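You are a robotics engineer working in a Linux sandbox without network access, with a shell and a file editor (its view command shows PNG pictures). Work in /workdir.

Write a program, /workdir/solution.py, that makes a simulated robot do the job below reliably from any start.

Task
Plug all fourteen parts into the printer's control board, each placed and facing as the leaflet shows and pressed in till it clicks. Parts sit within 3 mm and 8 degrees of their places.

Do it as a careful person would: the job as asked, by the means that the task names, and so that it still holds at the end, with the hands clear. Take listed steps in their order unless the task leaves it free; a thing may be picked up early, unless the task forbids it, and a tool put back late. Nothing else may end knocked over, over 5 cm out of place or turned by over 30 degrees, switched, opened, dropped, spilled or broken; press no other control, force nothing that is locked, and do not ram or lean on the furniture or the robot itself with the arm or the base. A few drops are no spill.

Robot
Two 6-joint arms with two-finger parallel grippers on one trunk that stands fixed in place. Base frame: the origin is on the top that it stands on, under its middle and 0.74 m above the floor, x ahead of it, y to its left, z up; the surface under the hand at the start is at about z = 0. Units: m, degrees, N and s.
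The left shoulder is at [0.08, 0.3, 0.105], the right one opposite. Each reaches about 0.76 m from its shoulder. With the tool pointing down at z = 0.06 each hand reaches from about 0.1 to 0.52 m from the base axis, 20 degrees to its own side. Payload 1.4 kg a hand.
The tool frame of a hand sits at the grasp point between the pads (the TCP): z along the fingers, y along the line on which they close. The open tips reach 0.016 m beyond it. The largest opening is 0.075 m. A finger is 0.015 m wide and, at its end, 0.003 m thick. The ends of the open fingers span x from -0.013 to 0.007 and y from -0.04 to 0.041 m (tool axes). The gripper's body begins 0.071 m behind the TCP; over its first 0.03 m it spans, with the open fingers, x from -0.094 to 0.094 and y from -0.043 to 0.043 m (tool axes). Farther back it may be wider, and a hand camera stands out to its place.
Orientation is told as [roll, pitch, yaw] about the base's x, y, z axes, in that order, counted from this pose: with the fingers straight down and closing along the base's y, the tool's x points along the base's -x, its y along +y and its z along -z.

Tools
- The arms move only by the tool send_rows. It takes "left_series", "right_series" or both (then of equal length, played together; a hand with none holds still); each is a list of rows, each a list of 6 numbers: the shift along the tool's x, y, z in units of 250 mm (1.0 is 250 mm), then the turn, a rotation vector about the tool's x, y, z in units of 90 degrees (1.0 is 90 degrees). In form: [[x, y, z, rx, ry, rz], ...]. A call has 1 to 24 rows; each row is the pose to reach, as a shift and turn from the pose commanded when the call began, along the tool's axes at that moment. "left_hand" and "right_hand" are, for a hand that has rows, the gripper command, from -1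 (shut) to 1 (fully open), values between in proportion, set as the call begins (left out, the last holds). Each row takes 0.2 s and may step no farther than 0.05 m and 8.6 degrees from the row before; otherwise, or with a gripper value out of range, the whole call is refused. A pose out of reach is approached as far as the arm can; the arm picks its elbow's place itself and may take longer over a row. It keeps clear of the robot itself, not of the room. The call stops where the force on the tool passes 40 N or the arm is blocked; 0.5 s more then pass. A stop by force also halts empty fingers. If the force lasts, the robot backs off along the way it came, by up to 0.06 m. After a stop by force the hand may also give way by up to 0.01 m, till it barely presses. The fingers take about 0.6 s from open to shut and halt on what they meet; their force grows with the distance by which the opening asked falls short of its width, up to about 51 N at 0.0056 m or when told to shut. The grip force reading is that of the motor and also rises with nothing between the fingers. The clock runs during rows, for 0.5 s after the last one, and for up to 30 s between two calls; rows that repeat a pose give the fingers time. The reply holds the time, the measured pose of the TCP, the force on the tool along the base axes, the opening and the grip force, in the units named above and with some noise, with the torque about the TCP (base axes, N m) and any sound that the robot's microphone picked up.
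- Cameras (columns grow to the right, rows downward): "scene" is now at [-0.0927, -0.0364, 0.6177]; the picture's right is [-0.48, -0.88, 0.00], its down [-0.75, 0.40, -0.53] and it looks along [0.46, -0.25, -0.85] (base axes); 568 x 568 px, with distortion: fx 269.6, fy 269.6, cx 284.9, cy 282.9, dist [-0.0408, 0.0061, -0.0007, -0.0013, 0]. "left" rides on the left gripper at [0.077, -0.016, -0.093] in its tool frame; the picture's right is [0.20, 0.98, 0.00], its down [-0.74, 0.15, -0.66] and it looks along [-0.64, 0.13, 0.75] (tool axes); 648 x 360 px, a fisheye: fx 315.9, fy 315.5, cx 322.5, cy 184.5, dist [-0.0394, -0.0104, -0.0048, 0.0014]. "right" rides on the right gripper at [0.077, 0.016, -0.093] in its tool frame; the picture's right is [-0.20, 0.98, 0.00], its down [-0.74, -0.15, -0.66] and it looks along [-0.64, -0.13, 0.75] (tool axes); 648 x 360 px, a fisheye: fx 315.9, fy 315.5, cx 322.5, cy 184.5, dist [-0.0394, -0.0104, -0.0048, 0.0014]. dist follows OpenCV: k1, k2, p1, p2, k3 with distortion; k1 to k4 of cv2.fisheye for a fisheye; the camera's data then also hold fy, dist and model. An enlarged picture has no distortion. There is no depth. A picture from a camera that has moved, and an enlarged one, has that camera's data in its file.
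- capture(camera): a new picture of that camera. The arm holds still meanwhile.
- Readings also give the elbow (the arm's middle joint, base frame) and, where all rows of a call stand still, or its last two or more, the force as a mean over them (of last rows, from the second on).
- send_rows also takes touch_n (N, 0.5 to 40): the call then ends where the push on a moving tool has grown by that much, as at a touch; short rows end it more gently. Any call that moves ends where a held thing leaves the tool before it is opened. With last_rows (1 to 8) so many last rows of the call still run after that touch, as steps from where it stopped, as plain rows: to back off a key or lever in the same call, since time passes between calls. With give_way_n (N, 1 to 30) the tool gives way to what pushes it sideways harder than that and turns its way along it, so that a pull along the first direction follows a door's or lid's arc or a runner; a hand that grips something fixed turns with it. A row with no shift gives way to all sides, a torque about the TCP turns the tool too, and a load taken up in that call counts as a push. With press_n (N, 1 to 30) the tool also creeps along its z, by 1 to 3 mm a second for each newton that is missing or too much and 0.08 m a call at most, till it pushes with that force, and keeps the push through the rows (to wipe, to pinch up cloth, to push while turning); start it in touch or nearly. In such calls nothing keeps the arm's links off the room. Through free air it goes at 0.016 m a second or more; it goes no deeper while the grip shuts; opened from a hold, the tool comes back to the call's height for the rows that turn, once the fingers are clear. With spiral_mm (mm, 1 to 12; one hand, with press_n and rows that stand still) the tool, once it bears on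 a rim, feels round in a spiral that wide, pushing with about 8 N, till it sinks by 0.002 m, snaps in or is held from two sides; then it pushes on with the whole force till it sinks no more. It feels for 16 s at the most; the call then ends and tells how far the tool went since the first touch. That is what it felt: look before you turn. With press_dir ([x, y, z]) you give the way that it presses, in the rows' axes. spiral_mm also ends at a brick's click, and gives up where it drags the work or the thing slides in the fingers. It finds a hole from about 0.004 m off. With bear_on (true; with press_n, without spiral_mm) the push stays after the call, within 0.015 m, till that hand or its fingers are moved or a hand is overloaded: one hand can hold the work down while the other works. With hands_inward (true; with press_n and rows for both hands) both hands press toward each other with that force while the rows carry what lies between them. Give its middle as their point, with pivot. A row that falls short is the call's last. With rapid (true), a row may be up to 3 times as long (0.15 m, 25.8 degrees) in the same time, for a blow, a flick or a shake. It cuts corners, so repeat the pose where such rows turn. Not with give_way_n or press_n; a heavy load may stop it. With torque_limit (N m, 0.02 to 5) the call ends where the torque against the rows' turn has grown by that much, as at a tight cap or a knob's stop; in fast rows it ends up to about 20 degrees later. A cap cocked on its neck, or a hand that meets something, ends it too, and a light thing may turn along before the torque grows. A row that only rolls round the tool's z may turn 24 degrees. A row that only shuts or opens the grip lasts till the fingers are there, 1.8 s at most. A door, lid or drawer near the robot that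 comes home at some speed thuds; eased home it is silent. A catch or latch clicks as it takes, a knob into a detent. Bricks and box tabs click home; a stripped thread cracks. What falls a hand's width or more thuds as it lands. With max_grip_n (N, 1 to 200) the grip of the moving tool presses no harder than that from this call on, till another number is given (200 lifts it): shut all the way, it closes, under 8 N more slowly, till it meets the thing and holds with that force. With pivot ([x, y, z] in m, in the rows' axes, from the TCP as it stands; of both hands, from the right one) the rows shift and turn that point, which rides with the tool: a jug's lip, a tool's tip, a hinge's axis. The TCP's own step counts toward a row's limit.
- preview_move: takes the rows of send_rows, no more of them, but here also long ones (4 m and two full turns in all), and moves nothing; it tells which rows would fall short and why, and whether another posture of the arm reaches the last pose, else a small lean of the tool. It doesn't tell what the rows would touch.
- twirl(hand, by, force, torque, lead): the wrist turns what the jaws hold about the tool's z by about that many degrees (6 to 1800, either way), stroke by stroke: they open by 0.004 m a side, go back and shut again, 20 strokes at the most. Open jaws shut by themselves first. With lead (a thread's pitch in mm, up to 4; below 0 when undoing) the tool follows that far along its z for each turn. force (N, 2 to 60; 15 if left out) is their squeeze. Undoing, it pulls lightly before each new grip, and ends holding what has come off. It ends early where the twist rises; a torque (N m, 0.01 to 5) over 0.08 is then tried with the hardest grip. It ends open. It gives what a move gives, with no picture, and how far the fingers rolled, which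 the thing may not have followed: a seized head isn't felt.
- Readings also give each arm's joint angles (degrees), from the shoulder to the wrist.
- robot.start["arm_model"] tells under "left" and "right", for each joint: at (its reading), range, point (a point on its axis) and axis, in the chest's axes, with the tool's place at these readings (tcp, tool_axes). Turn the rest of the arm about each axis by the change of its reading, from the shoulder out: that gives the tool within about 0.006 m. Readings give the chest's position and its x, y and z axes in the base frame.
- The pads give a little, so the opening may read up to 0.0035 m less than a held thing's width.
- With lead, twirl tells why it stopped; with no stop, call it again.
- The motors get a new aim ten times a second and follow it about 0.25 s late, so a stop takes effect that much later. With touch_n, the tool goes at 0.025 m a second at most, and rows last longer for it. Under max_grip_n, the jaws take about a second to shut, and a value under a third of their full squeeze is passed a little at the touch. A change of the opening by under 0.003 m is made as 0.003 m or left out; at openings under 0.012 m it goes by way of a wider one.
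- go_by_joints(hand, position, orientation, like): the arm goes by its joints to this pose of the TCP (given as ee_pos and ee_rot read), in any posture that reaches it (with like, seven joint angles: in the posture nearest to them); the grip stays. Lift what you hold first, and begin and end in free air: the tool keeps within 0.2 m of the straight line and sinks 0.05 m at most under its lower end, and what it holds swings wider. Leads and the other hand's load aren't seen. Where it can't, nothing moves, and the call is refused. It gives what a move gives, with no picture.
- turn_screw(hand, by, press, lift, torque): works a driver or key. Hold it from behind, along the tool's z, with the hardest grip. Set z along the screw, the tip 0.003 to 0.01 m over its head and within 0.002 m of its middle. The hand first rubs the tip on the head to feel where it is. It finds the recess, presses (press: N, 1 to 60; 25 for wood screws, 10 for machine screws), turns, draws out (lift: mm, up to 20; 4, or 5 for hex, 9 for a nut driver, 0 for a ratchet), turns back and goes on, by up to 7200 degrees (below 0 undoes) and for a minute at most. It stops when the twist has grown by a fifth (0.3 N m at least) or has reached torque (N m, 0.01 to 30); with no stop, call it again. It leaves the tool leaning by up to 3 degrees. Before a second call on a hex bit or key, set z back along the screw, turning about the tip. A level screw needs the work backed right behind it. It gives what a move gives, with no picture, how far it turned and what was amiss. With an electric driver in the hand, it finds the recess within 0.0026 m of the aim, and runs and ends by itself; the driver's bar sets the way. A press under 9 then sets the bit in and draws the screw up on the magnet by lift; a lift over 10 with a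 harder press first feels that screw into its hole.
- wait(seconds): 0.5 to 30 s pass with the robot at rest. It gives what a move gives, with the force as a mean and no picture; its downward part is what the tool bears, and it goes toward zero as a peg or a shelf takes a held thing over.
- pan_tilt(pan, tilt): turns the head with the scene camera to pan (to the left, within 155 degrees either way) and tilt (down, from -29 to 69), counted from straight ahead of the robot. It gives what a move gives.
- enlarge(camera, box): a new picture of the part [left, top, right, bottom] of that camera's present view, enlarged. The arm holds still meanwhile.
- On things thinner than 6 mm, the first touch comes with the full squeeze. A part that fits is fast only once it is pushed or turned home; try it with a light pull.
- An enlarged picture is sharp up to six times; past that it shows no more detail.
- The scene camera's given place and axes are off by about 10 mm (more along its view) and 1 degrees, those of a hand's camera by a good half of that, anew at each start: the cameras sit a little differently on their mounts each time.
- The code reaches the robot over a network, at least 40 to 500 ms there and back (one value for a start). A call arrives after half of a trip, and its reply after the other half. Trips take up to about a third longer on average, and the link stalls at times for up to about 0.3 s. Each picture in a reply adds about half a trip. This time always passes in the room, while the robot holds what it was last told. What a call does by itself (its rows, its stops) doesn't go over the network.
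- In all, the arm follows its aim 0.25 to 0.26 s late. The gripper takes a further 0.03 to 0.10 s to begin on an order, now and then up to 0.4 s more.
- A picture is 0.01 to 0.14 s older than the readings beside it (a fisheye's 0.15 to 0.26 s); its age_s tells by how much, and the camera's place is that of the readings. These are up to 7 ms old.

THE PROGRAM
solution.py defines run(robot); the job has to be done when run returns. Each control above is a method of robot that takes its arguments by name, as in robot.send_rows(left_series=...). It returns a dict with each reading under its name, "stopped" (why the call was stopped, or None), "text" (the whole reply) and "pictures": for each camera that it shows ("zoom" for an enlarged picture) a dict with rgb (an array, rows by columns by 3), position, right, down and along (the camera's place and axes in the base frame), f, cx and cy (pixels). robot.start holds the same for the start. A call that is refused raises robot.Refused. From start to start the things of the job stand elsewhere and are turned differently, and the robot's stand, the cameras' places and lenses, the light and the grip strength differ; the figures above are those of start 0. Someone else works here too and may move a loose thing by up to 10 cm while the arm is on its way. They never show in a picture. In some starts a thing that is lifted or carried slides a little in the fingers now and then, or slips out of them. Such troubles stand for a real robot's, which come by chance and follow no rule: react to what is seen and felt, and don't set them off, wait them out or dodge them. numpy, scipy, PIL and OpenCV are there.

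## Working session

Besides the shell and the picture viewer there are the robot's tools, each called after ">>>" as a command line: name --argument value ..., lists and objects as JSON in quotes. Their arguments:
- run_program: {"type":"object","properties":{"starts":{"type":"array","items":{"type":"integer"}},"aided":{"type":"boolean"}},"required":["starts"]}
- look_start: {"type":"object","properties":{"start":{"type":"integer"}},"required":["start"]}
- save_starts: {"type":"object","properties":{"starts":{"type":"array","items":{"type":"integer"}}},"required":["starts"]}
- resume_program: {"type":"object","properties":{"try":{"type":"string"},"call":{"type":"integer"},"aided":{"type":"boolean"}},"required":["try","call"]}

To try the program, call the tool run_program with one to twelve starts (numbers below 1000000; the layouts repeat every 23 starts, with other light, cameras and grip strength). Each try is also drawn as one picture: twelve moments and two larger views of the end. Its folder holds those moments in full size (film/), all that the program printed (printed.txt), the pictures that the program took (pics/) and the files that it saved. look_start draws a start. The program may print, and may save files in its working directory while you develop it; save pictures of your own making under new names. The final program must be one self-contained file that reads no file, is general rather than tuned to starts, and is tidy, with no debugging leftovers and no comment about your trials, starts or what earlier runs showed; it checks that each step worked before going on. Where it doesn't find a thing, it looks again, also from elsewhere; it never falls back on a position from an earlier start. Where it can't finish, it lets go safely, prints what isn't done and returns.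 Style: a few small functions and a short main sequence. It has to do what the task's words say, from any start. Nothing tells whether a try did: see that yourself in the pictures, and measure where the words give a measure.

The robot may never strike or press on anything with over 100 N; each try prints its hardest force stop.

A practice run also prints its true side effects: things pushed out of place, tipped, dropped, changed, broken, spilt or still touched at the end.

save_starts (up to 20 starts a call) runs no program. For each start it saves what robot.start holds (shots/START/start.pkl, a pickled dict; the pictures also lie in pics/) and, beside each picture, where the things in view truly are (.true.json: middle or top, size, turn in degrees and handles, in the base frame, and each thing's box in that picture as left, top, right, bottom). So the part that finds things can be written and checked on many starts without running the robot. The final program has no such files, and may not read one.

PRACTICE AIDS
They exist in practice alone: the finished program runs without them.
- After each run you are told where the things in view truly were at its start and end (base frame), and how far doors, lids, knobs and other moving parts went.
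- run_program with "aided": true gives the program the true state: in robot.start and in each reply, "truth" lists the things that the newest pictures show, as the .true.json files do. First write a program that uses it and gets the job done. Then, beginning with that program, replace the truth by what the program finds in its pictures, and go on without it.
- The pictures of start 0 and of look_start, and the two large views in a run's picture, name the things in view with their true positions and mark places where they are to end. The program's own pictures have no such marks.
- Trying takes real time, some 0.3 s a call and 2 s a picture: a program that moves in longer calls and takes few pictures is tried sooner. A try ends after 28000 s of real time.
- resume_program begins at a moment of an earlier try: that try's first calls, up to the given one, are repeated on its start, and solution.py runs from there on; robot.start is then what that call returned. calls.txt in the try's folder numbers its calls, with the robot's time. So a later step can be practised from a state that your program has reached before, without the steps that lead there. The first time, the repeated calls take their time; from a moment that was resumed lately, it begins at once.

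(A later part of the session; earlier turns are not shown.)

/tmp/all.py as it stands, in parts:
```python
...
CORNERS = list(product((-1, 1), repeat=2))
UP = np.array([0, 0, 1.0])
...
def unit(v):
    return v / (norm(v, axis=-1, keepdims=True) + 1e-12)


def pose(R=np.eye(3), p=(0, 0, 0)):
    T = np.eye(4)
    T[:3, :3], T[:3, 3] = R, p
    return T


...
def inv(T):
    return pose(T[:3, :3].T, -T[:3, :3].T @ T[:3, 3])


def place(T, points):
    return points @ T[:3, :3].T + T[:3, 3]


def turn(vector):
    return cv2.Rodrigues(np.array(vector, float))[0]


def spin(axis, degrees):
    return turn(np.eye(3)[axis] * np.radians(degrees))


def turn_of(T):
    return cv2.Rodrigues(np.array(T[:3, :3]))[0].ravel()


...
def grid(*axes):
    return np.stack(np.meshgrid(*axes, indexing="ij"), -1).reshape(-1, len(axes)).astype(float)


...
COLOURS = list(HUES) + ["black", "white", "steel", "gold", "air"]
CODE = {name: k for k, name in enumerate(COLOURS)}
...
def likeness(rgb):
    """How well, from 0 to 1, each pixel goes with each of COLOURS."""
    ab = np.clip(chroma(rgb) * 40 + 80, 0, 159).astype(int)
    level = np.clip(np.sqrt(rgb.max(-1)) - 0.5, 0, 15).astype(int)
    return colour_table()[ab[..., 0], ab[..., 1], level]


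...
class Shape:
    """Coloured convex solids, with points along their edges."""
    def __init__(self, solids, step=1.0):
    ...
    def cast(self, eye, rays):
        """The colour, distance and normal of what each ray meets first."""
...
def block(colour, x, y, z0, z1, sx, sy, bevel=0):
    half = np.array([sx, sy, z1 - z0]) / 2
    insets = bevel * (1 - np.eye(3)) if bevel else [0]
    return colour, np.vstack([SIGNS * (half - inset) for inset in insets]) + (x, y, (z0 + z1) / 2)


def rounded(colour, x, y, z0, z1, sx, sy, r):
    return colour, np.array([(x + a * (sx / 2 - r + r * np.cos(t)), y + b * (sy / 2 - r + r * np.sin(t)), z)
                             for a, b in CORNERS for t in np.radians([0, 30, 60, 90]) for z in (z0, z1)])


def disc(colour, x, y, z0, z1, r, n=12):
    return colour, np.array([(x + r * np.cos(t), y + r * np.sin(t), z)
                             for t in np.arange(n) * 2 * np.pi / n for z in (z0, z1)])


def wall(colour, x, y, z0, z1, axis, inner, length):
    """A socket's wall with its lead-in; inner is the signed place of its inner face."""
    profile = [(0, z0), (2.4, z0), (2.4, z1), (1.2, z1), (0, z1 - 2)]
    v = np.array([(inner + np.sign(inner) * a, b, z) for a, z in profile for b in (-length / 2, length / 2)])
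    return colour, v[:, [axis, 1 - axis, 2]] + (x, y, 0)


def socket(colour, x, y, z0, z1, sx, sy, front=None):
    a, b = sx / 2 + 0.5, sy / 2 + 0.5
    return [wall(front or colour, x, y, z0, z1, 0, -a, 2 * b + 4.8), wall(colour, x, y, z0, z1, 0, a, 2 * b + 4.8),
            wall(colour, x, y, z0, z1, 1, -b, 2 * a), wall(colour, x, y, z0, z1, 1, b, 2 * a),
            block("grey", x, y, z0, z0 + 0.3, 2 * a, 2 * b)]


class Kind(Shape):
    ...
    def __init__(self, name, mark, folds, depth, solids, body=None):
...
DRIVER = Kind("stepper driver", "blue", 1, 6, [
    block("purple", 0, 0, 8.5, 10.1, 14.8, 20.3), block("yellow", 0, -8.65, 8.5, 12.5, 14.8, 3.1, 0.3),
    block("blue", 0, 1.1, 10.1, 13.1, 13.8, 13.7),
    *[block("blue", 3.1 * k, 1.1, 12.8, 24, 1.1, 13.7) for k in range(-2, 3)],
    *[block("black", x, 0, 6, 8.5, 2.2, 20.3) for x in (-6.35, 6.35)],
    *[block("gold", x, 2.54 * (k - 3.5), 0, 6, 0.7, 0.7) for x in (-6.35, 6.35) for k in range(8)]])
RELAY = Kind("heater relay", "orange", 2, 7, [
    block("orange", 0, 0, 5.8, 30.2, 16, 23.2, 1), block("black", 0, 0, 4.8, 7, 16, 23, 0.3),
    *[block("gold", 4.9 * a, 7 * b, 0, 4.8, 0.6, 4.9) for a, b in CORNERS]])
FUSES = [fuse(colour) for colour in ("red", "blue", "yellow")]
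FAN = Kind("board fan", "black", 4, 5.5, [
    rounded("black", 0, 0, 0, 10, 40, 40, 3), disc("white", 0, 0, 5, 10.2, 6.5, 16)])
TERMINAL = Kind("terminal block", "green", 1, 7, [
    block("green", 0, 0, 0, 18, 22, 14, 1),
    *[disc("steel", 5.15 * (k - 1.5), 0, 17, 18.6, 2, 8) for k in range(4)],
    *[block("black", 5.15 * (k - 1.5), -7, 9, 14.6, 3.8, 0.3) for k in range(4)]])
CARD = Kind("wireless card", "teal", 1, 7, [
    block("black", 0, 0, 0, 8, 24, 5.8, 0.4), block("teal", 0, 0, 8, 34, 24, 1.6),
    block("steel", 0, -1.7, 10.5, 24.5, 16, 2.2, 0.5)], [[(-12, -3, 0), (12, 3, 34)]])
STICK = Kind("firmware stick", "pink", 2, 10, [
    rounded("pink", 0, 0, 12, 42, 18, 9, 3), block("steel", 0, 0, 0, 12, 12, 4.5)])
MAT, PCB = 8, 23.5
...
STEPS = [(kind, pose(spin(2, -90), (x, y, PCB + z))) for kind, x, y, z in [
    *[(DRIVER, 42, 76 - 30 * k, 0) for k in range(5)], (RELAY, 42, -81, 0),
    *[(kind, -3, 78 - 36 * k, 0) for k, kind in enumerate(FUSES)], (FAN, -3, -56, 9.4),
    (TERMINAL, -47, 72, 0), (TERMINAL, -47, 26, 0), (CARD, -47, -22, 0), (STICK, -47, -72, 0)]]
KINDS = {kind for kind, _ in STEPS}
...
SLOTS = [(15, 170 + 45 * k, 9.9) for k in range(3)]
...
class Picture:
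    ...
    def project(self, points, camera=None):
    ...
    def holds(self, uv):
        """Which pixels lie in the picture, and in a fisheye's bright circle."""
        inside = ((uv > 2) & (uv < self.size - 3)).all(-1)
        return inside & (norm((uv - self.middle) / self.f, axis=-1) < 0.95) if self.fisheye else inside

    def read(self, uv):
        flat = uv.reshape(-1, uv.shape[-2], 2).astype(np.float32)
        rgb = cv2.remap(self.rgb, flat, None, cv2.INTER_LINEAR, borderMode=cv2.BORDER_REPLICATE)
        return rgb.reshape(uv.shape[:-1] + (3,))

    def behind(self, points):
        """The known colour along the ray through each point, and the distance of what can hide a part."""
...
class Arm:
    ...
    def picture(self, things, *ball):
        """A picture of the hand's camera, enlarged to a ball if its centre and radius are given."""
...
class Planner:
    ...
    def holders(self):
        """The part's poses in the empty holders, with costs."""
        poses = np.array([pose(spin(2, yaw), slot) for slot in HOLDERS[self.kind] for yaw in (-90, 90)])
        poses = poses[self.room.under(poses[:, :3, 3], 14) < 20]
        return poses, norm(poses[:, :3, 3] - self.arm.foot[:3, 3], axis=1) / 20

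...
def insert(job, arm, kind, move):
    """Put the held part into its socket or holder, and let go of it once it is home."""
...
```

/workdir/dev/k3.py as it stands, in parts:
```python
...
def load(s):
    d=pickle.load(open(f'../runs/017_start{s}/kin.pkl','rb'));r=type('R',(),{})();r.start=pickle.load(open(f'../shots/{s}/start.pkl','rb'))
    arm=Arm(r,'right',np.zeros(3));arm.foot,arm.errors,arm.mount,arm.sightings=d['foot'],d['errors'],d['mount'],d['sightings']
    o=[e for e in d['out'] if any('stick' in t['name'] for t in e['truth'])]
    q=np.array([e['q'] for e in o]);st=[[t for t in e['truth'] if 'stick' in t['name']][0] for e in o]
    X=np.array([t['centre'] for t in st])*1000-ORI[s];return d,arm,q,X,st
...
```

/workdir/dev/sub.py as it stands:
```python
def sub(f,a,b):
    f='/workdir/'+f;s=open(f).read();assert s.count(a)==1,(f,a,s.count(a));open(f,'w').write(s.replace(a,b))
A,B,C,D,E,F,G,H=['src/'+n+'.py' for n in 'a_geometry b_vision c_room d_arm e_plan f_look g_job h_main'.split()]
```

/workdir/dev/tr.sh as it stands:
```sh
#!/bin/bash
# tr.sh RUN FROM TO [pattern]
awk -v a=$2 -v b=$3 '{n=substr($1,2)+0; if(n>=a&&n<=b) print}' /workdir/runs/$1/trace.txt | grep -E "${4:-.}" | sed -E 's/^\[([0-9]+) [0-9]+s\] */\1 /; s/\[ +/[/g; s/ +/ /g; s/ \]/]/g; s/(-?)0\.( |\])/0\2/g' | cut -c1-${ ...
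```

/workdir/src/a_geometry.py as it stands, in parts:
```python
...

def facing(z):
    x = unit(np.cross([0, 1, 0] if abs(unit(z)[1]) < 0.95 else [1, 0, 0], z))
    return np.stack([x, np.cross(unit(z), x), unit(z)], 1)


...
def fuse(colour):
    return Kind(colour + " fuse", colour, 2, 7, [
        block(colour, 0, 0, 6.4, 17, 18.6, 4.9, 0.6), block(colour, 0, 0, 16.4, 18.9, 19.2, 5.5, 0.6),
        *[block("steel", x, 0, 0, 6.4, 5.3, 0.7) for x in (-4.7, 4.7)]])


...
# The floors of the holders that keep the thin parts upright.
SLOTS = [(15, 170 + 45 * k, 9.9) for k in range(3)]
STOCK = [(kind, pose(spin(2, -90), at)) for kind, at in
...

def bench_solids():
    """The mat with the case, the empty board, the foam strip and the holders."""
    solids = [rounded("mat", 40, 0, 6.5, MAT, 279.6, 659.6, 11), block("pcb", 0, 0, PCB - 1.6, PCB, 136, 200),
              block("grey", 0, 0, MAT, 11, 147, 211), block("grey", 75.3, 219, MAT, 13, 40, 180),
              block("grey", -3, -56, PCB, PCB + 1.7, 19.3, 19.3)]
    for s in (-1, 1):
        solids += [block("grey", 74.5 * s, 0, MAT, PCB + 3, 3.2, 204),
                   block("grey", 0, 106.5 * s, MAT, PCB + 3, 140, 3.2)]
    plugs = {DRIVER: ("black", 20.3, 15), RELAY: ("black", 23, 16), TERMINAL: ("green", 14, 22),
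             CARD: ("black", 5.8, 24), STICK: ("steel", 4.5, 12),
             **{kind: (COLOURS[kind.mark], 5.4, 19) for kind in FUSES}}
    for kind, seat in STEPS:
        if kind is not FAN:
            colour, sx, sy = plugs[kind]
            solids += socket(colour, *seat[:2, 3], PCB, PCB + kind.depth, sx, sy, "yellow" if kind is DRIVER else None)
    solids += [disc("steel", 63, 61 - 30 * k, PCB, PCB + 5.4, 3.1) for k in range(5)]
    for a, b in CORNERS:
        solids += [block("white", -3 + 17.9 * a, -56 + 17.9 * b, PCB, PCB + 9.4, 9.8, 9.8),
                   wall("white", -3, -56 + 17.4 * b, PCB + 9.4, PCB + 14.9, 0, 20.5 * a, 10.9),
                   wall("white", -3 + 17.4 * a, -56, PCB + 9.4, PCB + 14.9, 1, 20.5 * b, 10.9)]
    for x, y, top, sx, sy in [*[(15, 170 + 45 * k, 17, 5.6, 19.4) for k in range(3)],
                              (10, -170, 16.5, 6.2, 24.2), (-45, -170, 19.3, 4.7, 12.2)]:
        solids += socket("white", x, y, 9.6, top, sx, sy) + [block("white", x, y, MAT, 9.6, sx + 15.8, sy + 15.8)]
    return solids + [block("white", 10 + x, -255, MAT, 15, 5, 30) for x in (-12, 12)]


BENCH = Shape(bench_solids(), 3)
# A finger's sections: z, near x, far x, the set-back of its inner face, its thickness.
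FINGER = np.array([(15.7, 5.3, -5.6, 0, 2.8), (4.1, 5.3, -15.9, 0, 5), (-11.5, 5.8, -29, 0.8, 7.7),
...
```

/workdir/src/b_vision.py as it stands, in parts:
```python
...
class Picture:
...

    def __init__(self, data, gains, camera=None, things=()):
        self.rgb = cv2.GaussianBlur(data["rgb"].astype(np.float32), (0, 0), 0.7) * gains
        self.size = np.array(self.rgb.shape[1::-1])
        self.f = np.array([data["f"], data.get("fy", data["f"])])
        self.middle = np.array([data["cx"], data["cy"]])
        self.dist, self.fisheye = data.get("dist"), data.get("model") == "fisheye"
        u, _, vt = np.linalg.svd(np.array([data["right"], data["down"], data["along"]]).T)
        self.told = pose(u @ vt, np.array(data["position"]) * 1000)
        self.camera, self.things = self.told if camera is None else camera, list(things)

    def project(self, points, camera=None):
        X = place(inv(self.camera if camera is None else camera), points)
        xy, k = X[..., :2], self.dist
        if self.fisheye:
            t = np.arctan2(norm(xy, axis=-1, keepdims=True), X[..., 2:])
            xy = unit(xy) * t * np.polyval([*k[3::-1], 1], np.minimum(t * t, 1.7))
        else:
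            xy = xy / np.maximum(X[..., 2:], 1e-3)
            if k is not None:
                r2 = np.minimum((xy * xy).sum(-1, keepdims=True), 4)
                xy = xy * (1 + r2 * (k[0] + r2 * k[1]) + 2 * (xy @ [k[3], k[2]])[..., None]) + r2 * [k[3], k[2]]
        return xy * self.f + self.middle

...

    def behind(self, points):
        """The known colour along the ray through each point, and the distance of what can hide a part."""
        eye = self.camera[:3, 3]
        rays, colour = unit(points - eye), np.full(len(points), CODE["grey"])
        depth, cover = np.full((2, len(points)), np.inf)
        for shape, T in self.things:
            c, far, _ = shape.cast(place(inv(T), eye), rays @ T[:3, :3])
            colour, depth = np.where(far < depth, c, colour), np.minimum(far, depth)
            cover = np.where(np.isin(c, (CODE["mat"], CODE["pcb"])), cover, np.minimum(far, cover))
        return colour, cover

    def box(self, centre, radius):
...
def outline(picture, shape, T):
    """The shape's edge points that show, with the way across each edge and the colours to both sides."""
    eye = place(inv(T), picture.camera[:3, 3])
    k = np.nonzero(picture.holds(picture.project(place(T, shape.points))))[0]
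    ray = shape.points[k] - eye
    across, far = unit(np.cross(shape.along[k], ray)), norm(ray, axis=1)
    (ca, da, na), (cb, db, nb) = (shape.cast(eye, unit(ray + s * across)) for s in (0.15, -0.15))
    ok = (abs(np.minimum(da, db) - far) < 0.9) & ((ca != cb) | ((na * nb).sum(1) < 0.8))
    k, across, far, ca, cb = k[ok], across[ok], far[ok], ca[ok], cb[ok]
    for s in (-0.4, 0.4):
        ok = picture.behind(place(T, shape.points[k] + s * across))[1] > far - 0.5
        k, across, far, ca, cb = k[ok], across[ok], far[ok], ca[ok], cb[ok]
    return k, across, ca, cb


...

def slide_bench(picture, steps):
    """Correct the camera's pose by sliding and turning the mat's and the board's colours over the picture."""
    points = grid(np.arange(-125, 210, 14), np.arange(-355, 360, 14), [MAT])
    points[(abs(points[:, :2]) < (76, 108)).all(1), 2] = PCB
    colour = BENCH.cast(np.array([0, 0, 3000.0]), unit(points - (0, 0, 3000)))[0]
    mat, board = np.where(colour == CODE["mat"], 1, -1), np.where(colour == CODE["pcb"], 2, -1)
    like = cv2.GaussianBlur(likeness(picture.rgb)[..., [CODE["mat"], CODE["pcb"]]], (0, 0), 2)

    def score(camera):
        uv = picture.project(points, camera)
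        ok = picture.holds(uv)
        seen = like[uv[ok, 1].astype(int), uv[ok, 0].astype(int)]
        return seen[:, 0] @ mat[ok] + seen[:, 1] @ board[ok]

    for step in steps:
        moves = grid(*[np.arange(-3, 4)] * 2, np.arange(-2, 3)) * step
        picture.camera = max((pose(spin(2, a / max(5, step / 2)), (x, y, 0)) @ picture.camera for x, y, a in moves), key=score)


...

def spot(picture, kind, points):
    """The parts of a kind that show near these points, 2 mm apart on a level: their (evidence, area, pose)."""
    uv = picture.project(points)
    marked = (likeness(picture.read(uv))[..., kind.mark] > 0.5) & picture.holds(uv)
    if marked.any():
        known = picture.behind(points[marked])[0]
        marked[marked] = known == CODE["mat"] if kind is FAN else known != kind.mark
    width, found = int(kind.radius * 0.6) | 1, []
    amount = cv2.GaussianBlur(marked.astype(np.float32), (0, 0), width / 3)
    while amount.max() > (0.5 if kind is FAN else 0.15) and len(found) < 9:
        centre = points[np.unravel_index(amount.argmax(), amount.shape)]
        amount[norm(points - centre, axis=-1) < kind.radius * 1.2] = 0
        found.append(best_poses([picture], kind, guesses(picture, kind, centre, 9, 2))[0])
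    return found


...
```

```bash
cd /workdir && for s in 5 4; do W=230 dev/tr.sh 018_start$s 0 999 " T |HITCH|text" | sort -k3,3n | sed 's/ air / /; s/ fin / f/g; s/ body / b/g; s/ turn / t/g; s/ tip / p/g'; done
```

```text
135 T -45 [-0.4 2.4 -0.4] | [-1.5 3.6 1.9] p1.9 f1.9 b-4.8 t0.4 F 8.7 | [0.1 -1.4 1.8] p1.8 f1.7 b-8.8 t-1.0 F 5.1 q [-79. 2. 49. -4. 2. -6.]
141 T -45 [0.3 1.1 -0.1] | [-1.8 2.9 2.] p2.0 f2.0 b-5.3 t0.2 F 6.1 | [-1. -1. 1.8] p1.8 f1.8 b-7.6 t-0.6 F 7.5 q [-78. -1. 51. -4. -6. 1.]
147 T -45 [0 0.5 -1.2] | [0.1 2.7 2.8] p2.8 f2.7 b-5.7 t-0.2 F 3.4 | [0.7 2.7 2.4] p2.4 f2.3 b-8.5 t-1.1 F 7.8 q [-94. 7. 38. 27. 39. -60]
153 T -45 [-0.2 1.8 -0.4] | [0.6 3.4 2.6] p2.6 f2.4 b-7.2 t-0.6 F 4.0 | [0.7 3.3 2.2] p2.2 f2.0 b-8.6 t-1.0 F 7.9 q [-92. 10 34. 27. 39. -60]
159 T -42 [-0.3 2.1 -2.9] | [-0.3 4.1 2.5] p2.5 f2.4 b2.1 t-0.0 F 5.4 | [-0.2 4. 1.8] p1.8 f1.6 b-0.8 t-0.8 F 10.8 q [-91. 5. 38. 44. 40 -81.]
165 T -42 [-1. 0 -1.8] | [-0.6 0.9 2.4] p2.4 f2.4 b2.0 t-0.2 F 4.7 | [-0.5 0.8 2.1] p2.1 f2.0 b0.7 t-0.5 F 8.4 q [-93. 10 32. 45. 39. -81.]
171 T -42 [0.4 1.6 -0.1] | [0.4 3.6 2.4] p2.4 f2.2 b1.5 t-0.1 F 4.3 | [0.7 3.6 2.] p2.0 f1.7 b-0.8 t-0.8 F 9.4 q [-90 0 43. 41. 39. -76.]
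231 T -42 [-0.8 -1.4 -2.5] | [-0.7 -2.9 2.2] p2.2 f1.9 b2.5 t0.3 F 7.3 | [-0.7 -2.7 2.] p2.0 f1.6 b1.6 t0.2 F 12.7 q [101. -19. 59. 34. -39. 60]
129 T -38 [-0.2 -0.1 -0.5] | [-1.6 3. 2.1] p2.2 f2.1 b14.5 t0.7 F 10.1 | [-1.3 2.8 1.5] p1.5 f1.4 b12.9 t0.3 F 14.4 q [-77. -13. 57. 12. -10 7.]
177 T -38 [0 -0.5 -1.3] | [0.1 1.9 2.3] p2.3 f2.2 b12.3 t-0.2 F 4.0 | [-0.1 1.8 1.9] p1.8 f1.7 b11.0 t-0.5 F 9.7 q [-90 -3. 45. 50 36. -88.]
189 T -38 [-1.4 0 0.7] | [-2.1 1.4 2.4] p2.4 f2.2 b12.9 t0.0 F 2.1 | [-3. 0.7 2.1] p2.0 f1.9 b11.4 t-0.4 F 5.6 q [-29. 28. 7. 42. -37. 59.]
219 T -38 [0.9 1.2 1.3] | [0.1 -0.9 2.] p2.0 f1.9 b13.2 t0.2 F 4.1 | [-0.7 -0.4 1.8] p1.8 f1.7 b12.5 t0.0 F 10.9 q [65. -8. 50 18. -21. 27.]
123 T -30 [0.7 -0.1 1.] | [0.2 1. 2.2] p2.3 f2.2 b31.4 t0.6 F 5.0 | [-0.1 1. 1.9] p1.9 f1.9 b29.9 t-0.0 F 10.0 q [-79. 2. 40 21. -2. -3.]
207 T -30 [0.1 -0.7 1.1] | [-0.7 -0.8 1.8] p1.8 f1.8 b29.3 t-0.2 F 2.6 | [-0.8 -1.2 1.7] p1.6 f1.6 b29.1 t-0.2 F 6.7 q [4. 21. 13. 57. -32. 83.]
213 T -30 [-1.1 -0.4 -0.4] | [-2.8 -0.4 1.9] p1.8 f1.7 b28.7 t-0.3 F 2.0 | [-2.4 -1.8 1.9] p1.8 f1.7 b28.3 t-0.5 F 4.9 q [20 27. 4. 65. -32. 93.]
225 T -30 [-0.4 -2. -1.6] | [-0.3 -2.2 2.1] p2.1 f2.0 b28.9 t-0.4 F 3.9 | [-0.3 -2. 2.1] p2.0 f1.9 b28.8 t-0.4 F 4.2 q [90 -20 55. 62. -31. 98.]
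183 T 0 [0.2 0.1 -0.6] | [-0.2 -1.6 2.3] p2.3 f2.2 b85.8 t-0.6 F -1.5 | [0.5 -2.3 1.8] p1.7 f1.6 b84.8 t-0.8 F 3.4 q [-60 43. -22. 71. -3. 27.]
195 T 0 [0.1 0 3.5] | [-0.7 0.5 1.2] p1.2 f1.2 b85.7 t0.1 F 1.1 | [-0.7 0.2 1.1] p1.1 f1.0 b85.7 t0.0 F 4.9 q [-1. 30 0 64. -2. -44.]
46 HITCH out of reach
201 T 30 [-0.6 1.1 4.1] | [-0.9 1. 2.3] p2.3 f2.3 b31.3 t-0.4 F 1.4 | [-1.2 0.4 2.1] p2.1 f2.0 b29.7 t0.2 F 3.1 q [-32. 42. -9. 66. -32. -80]
75 T 30 [0.6 1.7 1.7] | [0.7 1.9 3.2] p3.2 f3.1 b30.2 t0.5 F 2.3 | [0.7 1.9 2.8] p2.7 f2.7 b28.8 t1.0 F 4.6 q [-101. 33. 7. 72. 22. 49.]
81 T 30 [0.4 1.3 -0.2] | [0.4 2.6 2.4] p2.4 f2.3 b29.5 t0.3 F 3.8 | [0.3 2.1 1.8] p1.8 f1.7 b27.4 t1.0 F 6.0 q [-97. 15. 34. 60 23. 56.]
99 T 30 [-0.8 1.6 0.1] | [-0.8 3. 2.3] p2.3 f2.2 b29.7 t0.2 F 4.3 | [-0.6 2.2 1.7] p1.6 f1.5 b27.2 t1.0 F 8.1 q [-102. 8. 43. 31. 26. 111.]
111 T 38 [-0.8 2.3 -3.3] | [0 3.9 1.5] p1.5 f1.3 b11.7 t0.1 F 11.0 | [-0.1 3.7 0.8] p0.8 f0.6 b10.9 t0.1 F 19.7 q [-111. -9. 65. 30 35. 102.]
69 T 38 [0 1.3 1.2] | [0 2.9 3.1] p3.1 f3.1 b14.0 t0.1 F 2.0 | [-0.1 2.8 2.7] p2.6 f2.6 b13.0 t0.3 F 3.4 q [-100 34. 9. 63. 33. 67.]
93 T 38 [0 2.2 1.2] | [-0.1 3.5 2.2] p2.2 f2.1 b12.6 t0.2 F 3.5 | [0.3 3.4 1.7] p1.7 f1.6 b12.1 t0.2 F 9.5 q [-102. 13. 41. 40 35. 88.]
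45 T 42 [-0.2 2.1 0.9] | [0.1 2.6 10.2] p10.2 f10.2 b11.2 t0.7 F 7.1 | [0.1 2.3 10.4] p10.4 f10.4 b10.8 t1.0 F 10.9 q [-101. 26. 27. 73. 25. 35.]
51 T 42 [-0.4 0.7 0.9] | [-0.6 1.1 10.1] p10.1 f10.1 b12.1 t0.2 F 6.5 | [-0.4 0.9 9.5] p9.5 f9.5 b11.5 t0.2 F 8.8 q [-106. 30 18. 66. 35. 57.]
63 T 42 [1. 3.2 -1.6] | [0.8 3.2 11.1] p11.1 f11.1 b11.5 t0.9 F 8.5 | [0.7 2.9 10.8] p10.8 f10.7 b11.2 t0.9 F 11.6 q [-102. 30 17. 61. 38. 66.]
87 T 42 [0.2 1.2 -1.2] | [1.2 2.4 10.6] p10.6 f10.5 b10.4 t1.1 F 11.7 | [1.3 1.9 11.6] p11.6 f11.5 b9.6 t2.0 F 16.1 q [-104. 12. 45. 50 39. 69.]
105 T 45 [-0.6 1.4 -0.3] | [-1. 0.7 15.6] p15.6 f15.6 b9.2 t1.1 F 20.2 | [-1.5 -0.4 17.] p17.0 f16.8 b7.9 t2.2 F 26.4 q [-107. 5. 54. 26. 44. 100]
117 T 45 [0.3 1.8 1.9] | [-0.5 -0.4 16.3] p16.3 f16.1 b9.9 t0.8 F 8.5 | [-0.9 -0.9 16.5] p16.5 f16.4 b9.2 t1.3 F 11.9 q [-109. 24. 28. 46. 43. 82.]
39 T 45 [1.6 2.6 2.1] | [1.3 4.2 17.] p17.0 f16.9 b9.7 t1.4 F 10.9 | [1.3 3.8 16.7] p16.7 f16.6 b9.2 t1.5 F 14.8 q [-101. 24. 31. 73. 29. 35.]
57 T 45 [0.2 2.6 1.2] | [0.6 2.7 16.9] p16.9 f16.9 b10.7 t0.9 F 9.6 | [0.6 1.8 17.1] p17.1 f17.0 b10.0 t1.2 F 10.5 q [-107. 36. 8. 69. 40 60]
132 T -45 [-0.3 0.7 -0.9] | [-0.1 0.9 0.5] p0.5 f0.4 b-8.4 t-0.3 F 3.9 | [0.5 1.2 0.3] p0.3 f0.2 b-9.2 t-0.5 F 7.1 q [-92. -1. 45. 53. 44. -99.]
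186 T -45 [0.6 0.5 -0.5] | [-0.6 -0.1 0.1] p0.1 f0.0 b-7.8 t0.0 F 2.3 | [0.8 -3.6 -0.3] p-0.3 f-0.3 b-10.7 t-1.0 F 5.3 q [-77. -5. 55. -7. 11. -11.]
198 T -45 [-0.3 -1.9 -0.8] | [0.4 -0.5 0.3] p0.3 f0.3 b-7.5 t0.0 F 3.8 | [1.1 -2.9 0.2] p0.2 f0.1 b-9.7 t-0.8 F 5.2 q [-89. -3. 49. 15. 38. -50]
217 T -45 [0.1 0.4 0.5] | [-0.6 1. -0.3] p-0.3 f-0.3 b-8.1 t0.0 F -0.8 | [0.4 3.1 -0.8] p-0.8 f-0.8 b-11.0 t-0.9 F 5.4 q [86. -14. 61. -1. -22. 26.]
120 T -42 [-0.1 1.8 -2.6] | [0.7 0.4 0.6] p0.6 f0.6 b0.8 t0.0 F 3.2 | [0.6 0.3 0.3] p0.3 f0.2 b-0.6 t-0.3 F 7.7 q [-85. -6. 48. 33. 40 -69.]
138 T -42 [0.5 0.3 -0.1] | [0.3 0.3 1.] p1.0 f1.0 b-0.0 t-0.4 F 1.6 | [0.6 0 0.6] p0.6 f0.6 b-0.6 t-0.5 F 5.7 q [-87. 11. 31. 62. 39. -111.]
180 T -42 [0 -1.1 3.1] | [0.6 -2. 1.8] p1.8 f1.8 b1.0 t-0.3 F 0.0 | [0.6 -1.3 -0.5] p-0.5 f-0.6 b-1.9 t-0.6 F 2.1 q [-33. 28. 9. 15. -27. 34.]
192 T -42 [0.6 -0.3 -3.3] | [-0.2 2. 0.2] p0.2 f0.1 b0.9 t0.4 F 5.6 | [-0.2 1.9 -0.2] p-0.2 f-0.4 b-2.3 t-0.6 F 10.1 q [-86. -7. 51. 16. 33. -44.]
114 T -38 [0 0.2 1.] | [0.3 1.4 0.4] p0.4 f0.3 b11.2 t0.1 F 3.1 | [1.1 2. 0.3] p0.3 f0.2 b10.1 t-0.2 F 6.6 q [-80 -11. 52. 32. 34. -62.]
144 T -38 [-0.4 0.4 2.5] | [-0.1 1.2 1.] p1.0 f0.9 b11.3 t-0.1 F 0.7 | [0.4 0.6 0.6] p0.6 f0.6 b11.3 t-0.0 F 4.8 q [-65. 23. 12. 67. 35. -111.]
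156 T -38 [0.2 0.3 3.5] | [0.2 0.1 2.] p2.0 f1.9 b12.6 t0.1 F -0.3 | [1.2 0.1 0.1] p0.1 f-0.0 b10.7 t0.1 F 4.0 q [-25. 33. -3. 59. 37. -90]
223 T -38 [0 -1. -0.8] | [0.1 -2.6 0.6] p0.6 f0.3 b11.3 t0.4 F 5.2 | [0.4 -2.8 0.2] p0.2 f-0.1 b9.7 t-0.1 F 12.2 q [88. -17. 56. 34. -35. 66.]
126 T -30 [0.1 0.8 1.1] | [-1.4 2.4 0.4] p0.4 f0.3 b28.2 t0.1 F 3.0 | [0 3.3 0.2] p0.2 f0.1 b27.5 t-0.1 F 6.2 q [-78. 8. 30 38. 27. -64.]
150 T -30 [1. 0 4.7] | [0.6 -0.6 2.2] p2.2 f2.1 b29.3 t-0.2 F 0.8 | [0.5 -0.6 0.2] p0.2 f0.1 b27.3 t-0.2 F 2.8 q [-45. 23. 9. 42. 26. -62.]
205 T -30 [1.4 0.7 0.9] | [-0.5 -2.1 0.1] p0.1 f0.0 b27.3 t-0.3 F 2.4 | [-0.2 -2.2 -0.2] p-0.2 f-0.3 b27.1 t-0.3 F 4.6 q [61. 18. 16. 46. -29. 78.]
211 T -30 [-1.5 0.5 2.3] | [-1.7 -1.4 -0.2] p-0.2 f-0.2 b29.0 t0.6 F 1.2 | [-0.8 2.1 -0.5] p-0.5 f-0.5 b27.2 t-0.1 F 6.7 q [78. -4. 45. 18. -10 20]
100 text: ['stops so far: 1, the hardest at 52 N']
101 text: ['stops so far: 1, the hardest at 52 N']
102 text: ['stops so far: 1, the hardest at 52 N']
103 text: ['stops so far: 1, the hardest at 52 N']
104 text: ['stops so far: 1, the hardest at 52 N']
105 text: ['stops so far: 1, the hardest at 52 N']
106 text: ['stops so far: 1, the hardest at 52 N']
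107 text: ['stops so far: 1, the hardest at 52 N']
108 text: ['stops so far: 1, the hardest at 52 N']
109 text: ['stops so far: 1, the hardest at 52 N']
110 text: ['stops so far: 1, the hardest at 52 N']
111 text: ['stops so far: 1, the hardest at 52 N']
112 text: ['stops so far: 1, the hardest at 52 N']
113 text: ['stops so far: 1, the hardest at 52 N']
114 text: ['stops so far: 1, the hardest at 52 N']
115 text: ['stops so far: 1, the hardest at 52 N']
116 text: ['stops so far: 1, the hardest at 52 N']
117 text: ['stops so far: 1, the hardest at 52 N']
118 text: ['stops so far: 1, the hardest at 52 N']
119 text: ['stops so far: 1, the hardest at 52 N']
120 text: ['stops so far: 1, the hardest at 52 N']
121 text: ['stops so far: 1, the hardest at 52 N']
122 text: ['stops so far: 1, the hardest at 52 N']
123 text: ['stops so far: 1, the hardest at 52 N']
124 text: ['stops so far: 1, the hardest at 52 N']
125 text: ['stops so far: 1, the hardest at 52 N']
126 text: ['stops so far: 1, the hardest at 52 N']
127 text: ['stops so far: 1, the hardest at 52 N']
128 text: ['stops so far: 1, the hardest at 52 N']
129 text: ['stops so far: 1, the hardest at 52 N']
130 text: ['stops so far: 1, the hardest at 52 N']
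131 text: ['stops so far: 1, the hardest at 52 N']
132 text: ['stops so far: 1, the hardest at 52 N']
133 text: ['stops so far: 1, the hardest at 52 N']
134 text: ['stops so far: 1, the hardest at 52 N']
135 text: ['stops so far: 1, the hardest at 52 N']
136 text: ['stops so far: 1, the hardest at 52 N']
137 text: ['stops so far: 1, the hardest at 52 N']
138 text: ['stops so far: 1, the hardest at 52 N']
139 text: ['stops so far: 1, the hardest at 52 N']
140 text: ['stops so far: 1, the hardest at 52 N']
141 text: ['stops so far: 1, the hardest at 52 N']
142 text: ['stops so far: 1, the hardest at 52 N']
143 text: ['stops so far: 1, the hardest at 52 N']
144 text: ['stops so far: 1, the hardest at 52 N']
145 text: ['stops so far: 1, the hardest at 52 N']
146 text: ['stops so far: 1, the hardest at 52 N']
147 text: ['stops so far: 1, the hardest at 52 N']
148 text: ['stops so far: 1, the hardest at 52 N']
149 text: ['stops so far: 1, the hardest at 52 N']
150 text: ['stops so far: 1, the hardest at 52 N']
151 text: ['stops so far: 1, the hardest at 52 N']
152 text: ['stops so far: 1, the hardest at 52 N']
153 text: ['stops so far: 1, the hardest at 52 N']
154 text: ['stops so far: 1, the hardest at 52 N']
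155 text: ['stops so far: 1, the hardest at 52 N']
156 text: ['stops so far: 1, the hardest at 52 N']
157 text: ['stops so far: 1, the hardest at 52 N']
158 text: ['stops so far: 1, the hardest at 52 N']
159 text: ['stops so far: 1, the hardest at 52 N']
160 text: ['stops so far: 1, the hardest at 52 N']
161 text: ['stops so far: 1, the hardest at 52 N']
162 text: ['stops so far: 1, the hardest at 52 N']
163 text: ['stops so far: 1, the hardest at 52 N']
164 text: ['stops so far: 1, the hardest at 52 N']
165 text: ['stops so far: 1, the hardest at 52 N']
166 text: ['stops so far: 1, the hardest at 52 N']
167 text: ['stops so far: 1, the hardest at 52 N']
168 text: ['stops so far: 1, the hardest at 52 N']
169 text: ['stops so far: 1, the hardest at 52 N']
170 text: ['stops so far: 1, the hardest at 52 N']
171 text: ['stops so far: 1, the hardest at 52 N']
172 text: ['stops so far: 1, the hardest at 52 N']
173 text: ['stops so far: 1, the hardest at 52 N']
174 T 0 [-0.8 -0.2 0.2] | [-1.4 -0.2 -0.2] p-0.2 f-0.3 b84.1 t-0.1 F 0.7 | [-1.4 -0.6 -0.6] p-0.7 f-0.7 b83.6 t-0.2 F 4.6 q [-39. 37. -12. 63. -1. 29.]
174 text: ['stops so far: 1, the hardest at 52 N']
175 text: ['stops so far: 1, the hardest at 52 N']
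176 text: ['stops so far: 1, the hardest at 52 N']
177 text: ['stops so far: 1, the hardest at 52 N']
178 text: ['stops so far: 1, the hardest at 52 N']
179 text: ['stops so far: 1, the hardest at 52 N']
180 text: ['stops so far: 1, the hardest at 52 N']
181 text: ['stops so far: 1, the hardest at 52 N']
182 text: ['stops so far: 1, the hardest at 52 N']
183 text: ['stops so far: 1, the hardest at 52 N']
184 text: ['stops so far: 1, the hardest at 52 N']
185 text: ['stops so far: 1, the hardest at 52 N']
186 text: ['stops so far: 1, the hardest at 52 N']
187 text: ['stops so far: 1, the hardest at 52 N']
188 text: ['stops so far: 1, the hardest at 52 N']
189 text: ['stops so far: 1, the hardest at 52 N']
190 text: ['stops so far: 1, the hardest at 52 N']
191 text: ['stops so far: 1, the hardest at 52 N']
192 text: ['stops so far: 1, the hardest at 52 N']
193 text: ['stops so far: 1, the hardest at 52 N']
194 text: ['stops so far: 1, the hardest at 52 N']
195 text: ['stops so far: 1, the hardest at 52 N']
196 text: ['stops so far: 1, the hardest at 52 N']
197 text: ['stops so far: 1, the hardest at 52 N']
198 text: ['stops so far: 1, the hardest at 52 N']
199 text: ['stops so far: 1, the hardest at 52 N']
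200 text: ['stops so far: 1, the hardest at 52 N']
201 text: ['stops so far: 1, the hardest at 52 N']
202 text: ['stops so far: 1, the hardest at 52 N']
203 text: ['stops so far: 1, the hardest at 52 N']
204 text: ['stops so far: 1, the hardest at 52 N']
205 text: ['stops so far: 1, the hardest at 52 N']
206 text: ['stops so far: 1, the hardest at 52 N']
207 text: ['stops so far: 1, the hardest at 52 N']
208 text: ['stops so far: 1, the hardest at 52 N']
209 text: ['stops so far: 1, the hardest at 52 N']
210 text: ['stops so far: 1, the hardest at 52 N']
211 text: ['stops so far: 1, the hardest at 52 N']
212 text: ['stops so far: 1, the hardest at 52 N']
213 text: ['stops so far: 1, the hardest at 52 N']
214 text: ['stops so far: 1, the hardest at 52 N']
215 text: ['stops so far: 1, the hardest at 52 N']
216 text: ['stops so far: 1, the hardest at 52 N']
217 text: ['stops so far: 1, the hardest at 52 N']
218 text: ['stops so far: 1, the hardest at 52 N']
219 text: ['stops so far: 1, the hardest at 52 N']
220 text: ['stops so far: 1, the hardest at 52 N']
221 text: ['stops so far: 1, the hardest at 52 N']
222 text: ['stops so far: 1, the hardest at 52 N']
223 text: ['stops so far: 1, the hardest at 52 N']
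224 text: ['stops so far: 1, the hardest at 52 N']
225 text: ['stops so far: 1, the hardest at 52 N']
226 text: ['stops so far: 1, the hardest at 52 N']
227 text: ['stops so far: 1, the hardest at 52 N']
228 text: ['stops so far: 1, the hardest at 52 N']
229 text: ['stops so far: 1, the hardest at 52 N']
230 T 0 [1.1 -0.4 -2.4] | [0.5 -4.1 -0.5] p-0.5 f-0.7 b82.7 t-0.4 F 3.1 | [0.2 -4. -0.8] p-0.8 f-1.0 b82.7 t-0.3 F 11.0 q [80 -23. 57. 55. 0 -112.]
230 text: ['stops so far: 1, the hardest at 52 N']
231 text: ['stops so far: 1, the hardest at 52 N']
44 HITCH out of reach
97 HITCH stopped in row 3 (right hand): the force on the tool passed its limit at 52 N (the readings are from after the stop); the commanded pose is now the measured one
97 text: ['stops so far: 1, the hardest at 52 N', 'stopped in row 3 (right hand): the force on the tool passed its limit at 52 N (the readings are from after the stop); the commanded pose is now the measured one']
98 text: ['stops so far: 1, the hardest at 52 N']
99 text: ['stops so far: 1, the hardest at 52 N']
102 T 30 [0.1 1.8 -0.8] | [-0.3 2.1 0.7] p0.7 f0.6 b28.4 t0.0 F 1.1 | [0.9 2.9 0.2] p0.2 f0.1 b24.9 t1.5 F 5.8 q [-74. 11. 37. 44. 30 84.]
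108 T 30 [-0.8 1.5 2.7] | [-1.4 1.6 0.6] p0.6 f0.6 b27.4 t0.6 F 0.5 | [-1.1 1.9 0.2] p0.2 f0.2 b26.9 t0.6 F 4.6 q [-71. 23. 26. 70 6. 15.]
162 T 30 [-1.2 0.7 0.9] | [-3. 1.6 0.7] p0.7 f0.6 b27.8 t0.3 F 1.5 | [-3.2 1.1 0.2] p0.2 f0.1 b26.4 t0.8 F 3.1 q [-25. 43. -12. 66. -31. -69.]
49 T 30 [-0.6 1. 2.3] | [-0.1 2.9 1.2] p1.2 f1.1 b28.1 t0.5 F 0.2 | [-0.4 2.8 0.9] p0.9 f0.8 b27.8 t0.5 F 2.9 q [-88. 34. 5. 72. 19. 41.]
168 T 38 [-1.8 1. -1.] | [-2.1 0.2 0.6] p0.6 f0.5 b10.7 t0.3 F 1.6 | [-1.7 -0.2 0.2] p0.2 f0.1 b10.4 t0.3 F 4.3 q [-9. 42. -5. 64. -38. -68.]
55 T 38 [-0.7 -1.2 0.1] | [0.5 1.2 1.] p1.0 f0.9 b11.0 t0.4 F 1.7 | [0.4 0.7 0.7] p0.6 f0.6 b10.8 t0.3 F 5.0 q [-104. 20 32. 53. 34. 64.]
79 T 38 [1.1 0.5 1.3] | [1.3 1.9 0.8] p0.8 f0.6 b10.5 t0.4 F 1.9 | [1.2 1.7 0.5] p0.4 f0.3 b10.3 t0.4 F 8.6 q [-104. 11. 44. 33. 37. 93.]
85 T 38 [-0.3 2.2 -2.1] | [-0.1 4.6 0.6] p0.6 f0.4 b10.5 t0.2 F 6.2 | [-0.4 4.4 0.4] p0.4 f0.2 b10.3 t0.2 F 13.1 q [-99. 2. 54. 30 37. 96.]
61 T 42 [0.3 2.3 0.6] | [0.6 3.1 8.6] p8.6 f8.5 b9.7 t0.5 F 7.4 | [1.1 2.1 10] p10.0 f10.0 b9.2 t1.4 F 11.8 q [-105. 19. 35. 52. 39. 64.]
67 T 42 [0.9 1.2 1.1] | [0.9 1.6 8.] p8.0 f8.0 b9.6 t0.3 F 7.9 | [1.1 0.3 9.1] p9.1 f9.0 b9.1 t1.1 F 12.5 q [-107. 17. 38. 48. 40 70]
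91 T 42 [-1. 0.7 -0.9] | [-0.5 2.9 8.1] p8.1 f8.1 b9.4 t0.4 F 10.2 | [-0.6 2.6 8.1] p8.1 f8.1 b9.0 t0.6 F 18.4 q [-99. 8. 48. 18. 40 111.]
37 T 45 [1.5 1.7 1.9] | [1.4 3.6 15.1] p15.1 f15.1 b8.9 t1.0 F 8.3 | [1.3 3.5 14.8] p14.8 f14.8 b8.6 t1.0 F 11.1 q [-102. 33. 15. 72. 34. 45.]
43 T 45 [-0.1 2.2 2.1] | [0.7 4. 15.] p15.0 f14.9 b9.1 t0.7 F 7.2 | [0.8 4. 14.9] p14.9 f14.8 b8.9 t0.8 F 9.7 q [-97. 35. 12. 76. 30 39.]
73 T 45 [0 1.1 -0.7] | [0.9 0.8 14.6] p14.6 f14.5 b8.4 t0.9 F 9.7 | [0.9 0.1 14.9] p14.9 f14.8 b7.9 t1.3 F 13.7 q [-105. 27. 24. 56. 42. 66.]
```

```bash
cd /workdir && cp -r src /tmp/src_v016 && mkdir -p old && cp -r src old/src_v016 && python3 - <<'EOF'
import pickle
s=pickle.load(open('shots/2/start.pkl','rb'))
print([j['range'] for j in s['arm_model']['right']['joints']] if 'joints' in s['arm_model']['right'] else s['arm_model']['right'])
print([k for k in s])
EOF
python3 - <<'EOF'
import sys; sys.path.insert(0,'/workdir/dev')
from sub import *
# ---- geometry
sub(A,'''        *[block("steel", x, 0, 0, 6.4, 5.3, 0.7) for x in (-4.7, 4.7)]])''','''        *[block("steel", x, 0, 0, 6.4, 5.3, 0.7) for x in (-4.7, 4.7)]], [[(-9.5, -2.7, 0), (9.5, 2.7, 18.9)]])''')
sub(A,'SLOTS = [(15, 170 + 45 * k, 9.9) for k in range(3)]','SLOTS = [(15, 170 + 50 * k, 9.9) for k in range(3)]')
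s=open('/workdir/'+A).read()
a=s.index('def bench_solids');b=s.index("# A finger's sections")
s=s[:a]+'''def mat_solids():
    """The mat with its foam strip and its holders."""
    solids = [rounded("mat", 40, 0, 6.5, MAT, 279.6, 659.6, 11), block("grey", 75.3, 219, MAT, 13, 40, 180)]
    for x, y, top, sx, sy in [*[(x, y, 17, 5.6, 19.4) for x, y, _ in SLOTS],
                              (10, -170, 16.5, 6.2, 24.2), (-45, -170, 19.3, 4.7, 12.2)]:
        solids += socket("white", x, y, 9.6, top, sx, sy) + [block("white", x, y, MAT, 9.6, sx + 15.8, sy + 15.8)]
    return solids + [block("white", 10 + x, -255, MAT, 15, 5, 30) for x in (-12, 12)]


def case_solids():
    """The case with the empty board."""
    solids = [block("pcb", 0, 0, PCB - 1.6, PCB, 136, 200), block("grey", 0, 0, MAT, 11, 147, 211),
              block("grey", -3, -56, PCB, PCB + 1.7, 19.3, 19.3)]
    for s in (-1, 1):
        solids += [block("grey", 74.5 * s, 0, MAT, PCB + 3, 3.2, 204),
                   block("grey", 0, 106.5 * s, MAT, PCB + 3, 140, 3.2)]
    plugs = {DRIVER: ("black", 20.3, 15), RELAY: ("black", 23, 16), TERMINAL: ("green", 14, 22),
             CARD: ("black", 5.8, 24), STICK: ("steel", 4.5, 12),
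             **{kind: (COLOURS[kind.mark], 5.4, 19) for kind in FUSES}}
    for kind, seat in STEPS:
        if kind is not FAN:
            colour, sx, sy = plugs[kind]
            solids += socket(colour, *seat[:2, 3], PCB, PCB + kind.depth, sx, sy, "yellow" if kind is DRIVER else None)
    for a, b in CORNERS:
        solids += [block("white", -3 + 17.9 * a, -56 + 17.9 * b, PCB, PCB + 9.4, 9.8, 9.8),
                   wall("white", -3, -56 + 17.4 * b, PCB + 9.4, PCB + 14.9, 0, 20.5 * a, 10.9),
                   wall("white", -3 + 17.4 * a, -56, PCB + 9.4, PCB + 14.9, 1, 20.5 * b, 10.9)]
    return solids + [disc("steel", 63, 61 - 30 * k, PCB, PCB + 5.4, 3.1) for k in range(5)]


GROUND, CASE, BENCH = Shape(mat_solids(), 3), Shape(case_solids(), 3), Shape(mat_solids() + case_solids(), 3)
'''+s[b:]
open('/workdir/'+A,'w').write(s)
sub(A,'''def facing(z):''','''def level(T):
    """The pose with only its shift on the table and its turn about the vertical."""
    return pose(turn(turn_of(T) * UP), T[:3, 3] * (1 - UP))


def facing(z):''')
# ---- vision
s=open('/workdir/'+B).read()
a=s.index('def slide_bench');b=s.index('def spot')
s=s[:a]+'''def slide(picture, shape, T, steps):
    """Slide and turn the bench or the case on the table till its colours go best with the picture."""
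    low, high = shape.centre - shape.size / 2 - 25, shape.centre + shape.size / 2 + 25
    points = grid(*[np.arange(a, b, shape.radius / 26) for a, b in zip(low[:2], high)], [MAT])
    points[(abs(points[:, :2]) < (76, 108)).all(1), 2] = PCB
    colour = shape.cast(3000 * UP, unit(points - 3000 * UP))[0]
    mat, board = np.where(colour == CODE["mat"], 1, -1) * (shape is BENCH), np.where(colour == CODE["pcb"], 2, -1)
    like = cv2.GaussianBlur(likeness(picture.rgb)[..., [CODE["mat"], CODE["pcb"]]], (0, 0), 2)

    def score(T):
        uv = picture.project(place(T, points))
        ok = picture.holds(uv)
        seen = like[uv[ok, 1].astype(int), uv[ok, 0].astype(int)]
        return seen[:, 0] @ mat[ok] + seen[:, 1] @ board[ok]

    for step in steps:
        moves = grid(*[np.arange(-3, 4)] * 2, np.arange(-2, 3)) * step
        T = max((T @ pose(spin(2, a / max(5, step / 2)), (x, y, 0)) for x, y, a in moves), key=score)
    return T


'''+s[b:]
s=s.replace('''    def __init__(self, data, gains, camera=None, things=()):''','''    def __init__(self, data, gains):''').replace('''        self.camera, self.things = self.told if camera is None else camera, list(things)''','''        self.camera, self.things = self.told, []''')
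s=s.replace('''    def project(self, points, camera=None):
        X = place(inv(self.camera if camera is None else camera), points)''','''    def project(self, points):
        X = place(inv(self.camera), points)''')
s=s.replace('''    def behind(self, points):''','''    def behind(self, points, but=None):''').replace('''        for shape, T in self.things:
            c, far, _ = shape.cast(place(inv(T), eye), rays @ T[:3, :3])
            colour, depth = np.where(far < depth, c, colour), np.minimum(far, depth)
            cover = np.where(np.isin(c, (CODE["mat"], CODE["pcb"])), cover, np.minimum(far, cover))
''','''        for shape, T in self.things:
            if shape is not but:
                c, far, _ = shape.cast(place(inv(T), eye), rays @ T[:3, :3])
                colour, depth = np.where(far < depth, c, colour), np.minimum(far, depth)
                cover = np.where(np.isin(c, (CODE["mat"], CODE["pcb"])), cover, np.minimum(far, cover))
''')
s=s.replace('''        ok = picture.behind(place(T, shape.points[k] + s * across))[1] > far - 0.5''','''        ok = picture.behind(place(T, shape.points[k] + s * across), None if shape in KINDS else shape)[1] > far - 0.5''')
open('/workdir/'+B,'w').write(s)
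EOF
```

```text
{'at': [0.54, 25.41, 0.0, 73.58, 81.72, 89.26, 0.83], 'range': [[-148.0, 173.0], [-88.0, 118.0], [0.0, 0.0], [2.0, 175.0], [-88.0, 88.0], [2.0, 178.0], [-118.0, 118.0]], 'point': [[0.06, -0.3, -0.0409], [0.08, -0.2998, 0.0], [0.08, -0.2998, 0.0], [0.1933, -0.2987, 0.2385], [0.4446, -0.2963, 0.2594], [0.4832, -0.296, 0.185], [0.4433, -0.2959, 0.1502]], 'axis': [[0.0, 0.0, 1.0], [-0.0095, 1.0, 0.0], [0.0, 0.0, 0.0], [-0.0095, 1.0, 0.0], [-0.0095, 1.0, 0.0], [-0.9999, -0.0095, 0.0125], [-0.0126, 0.0128, -0.9998]], 'slides': [False, False, False, False, False, False, False], 'tcp': [0.3976, -0.294, 0.0197], 'tool_axes': [[-0.9999, 0.005, 0.0127], [0.0051, 0.9999, 0.0128], [-0.0126, 0.0128, -0.9998]]}
['stopped', 'text', 'time', 'left_ee_pos', 'left_ee_rot', 'left_ft_force', 'left_ft_torque', 'left_opening', 'left_gripper_force', 'left_joint angles', 'left_elbow', 'right_ee_pos', 'right_ee_rot', 'right_ft_force', 'right_ft_torque', 'right_opening', 'right_gripper_force', 'right_joint angles', 'right_elbow', 'chest position', 'chest axes', 'head pan, tilt', 'pictures', 'arm_model']
```

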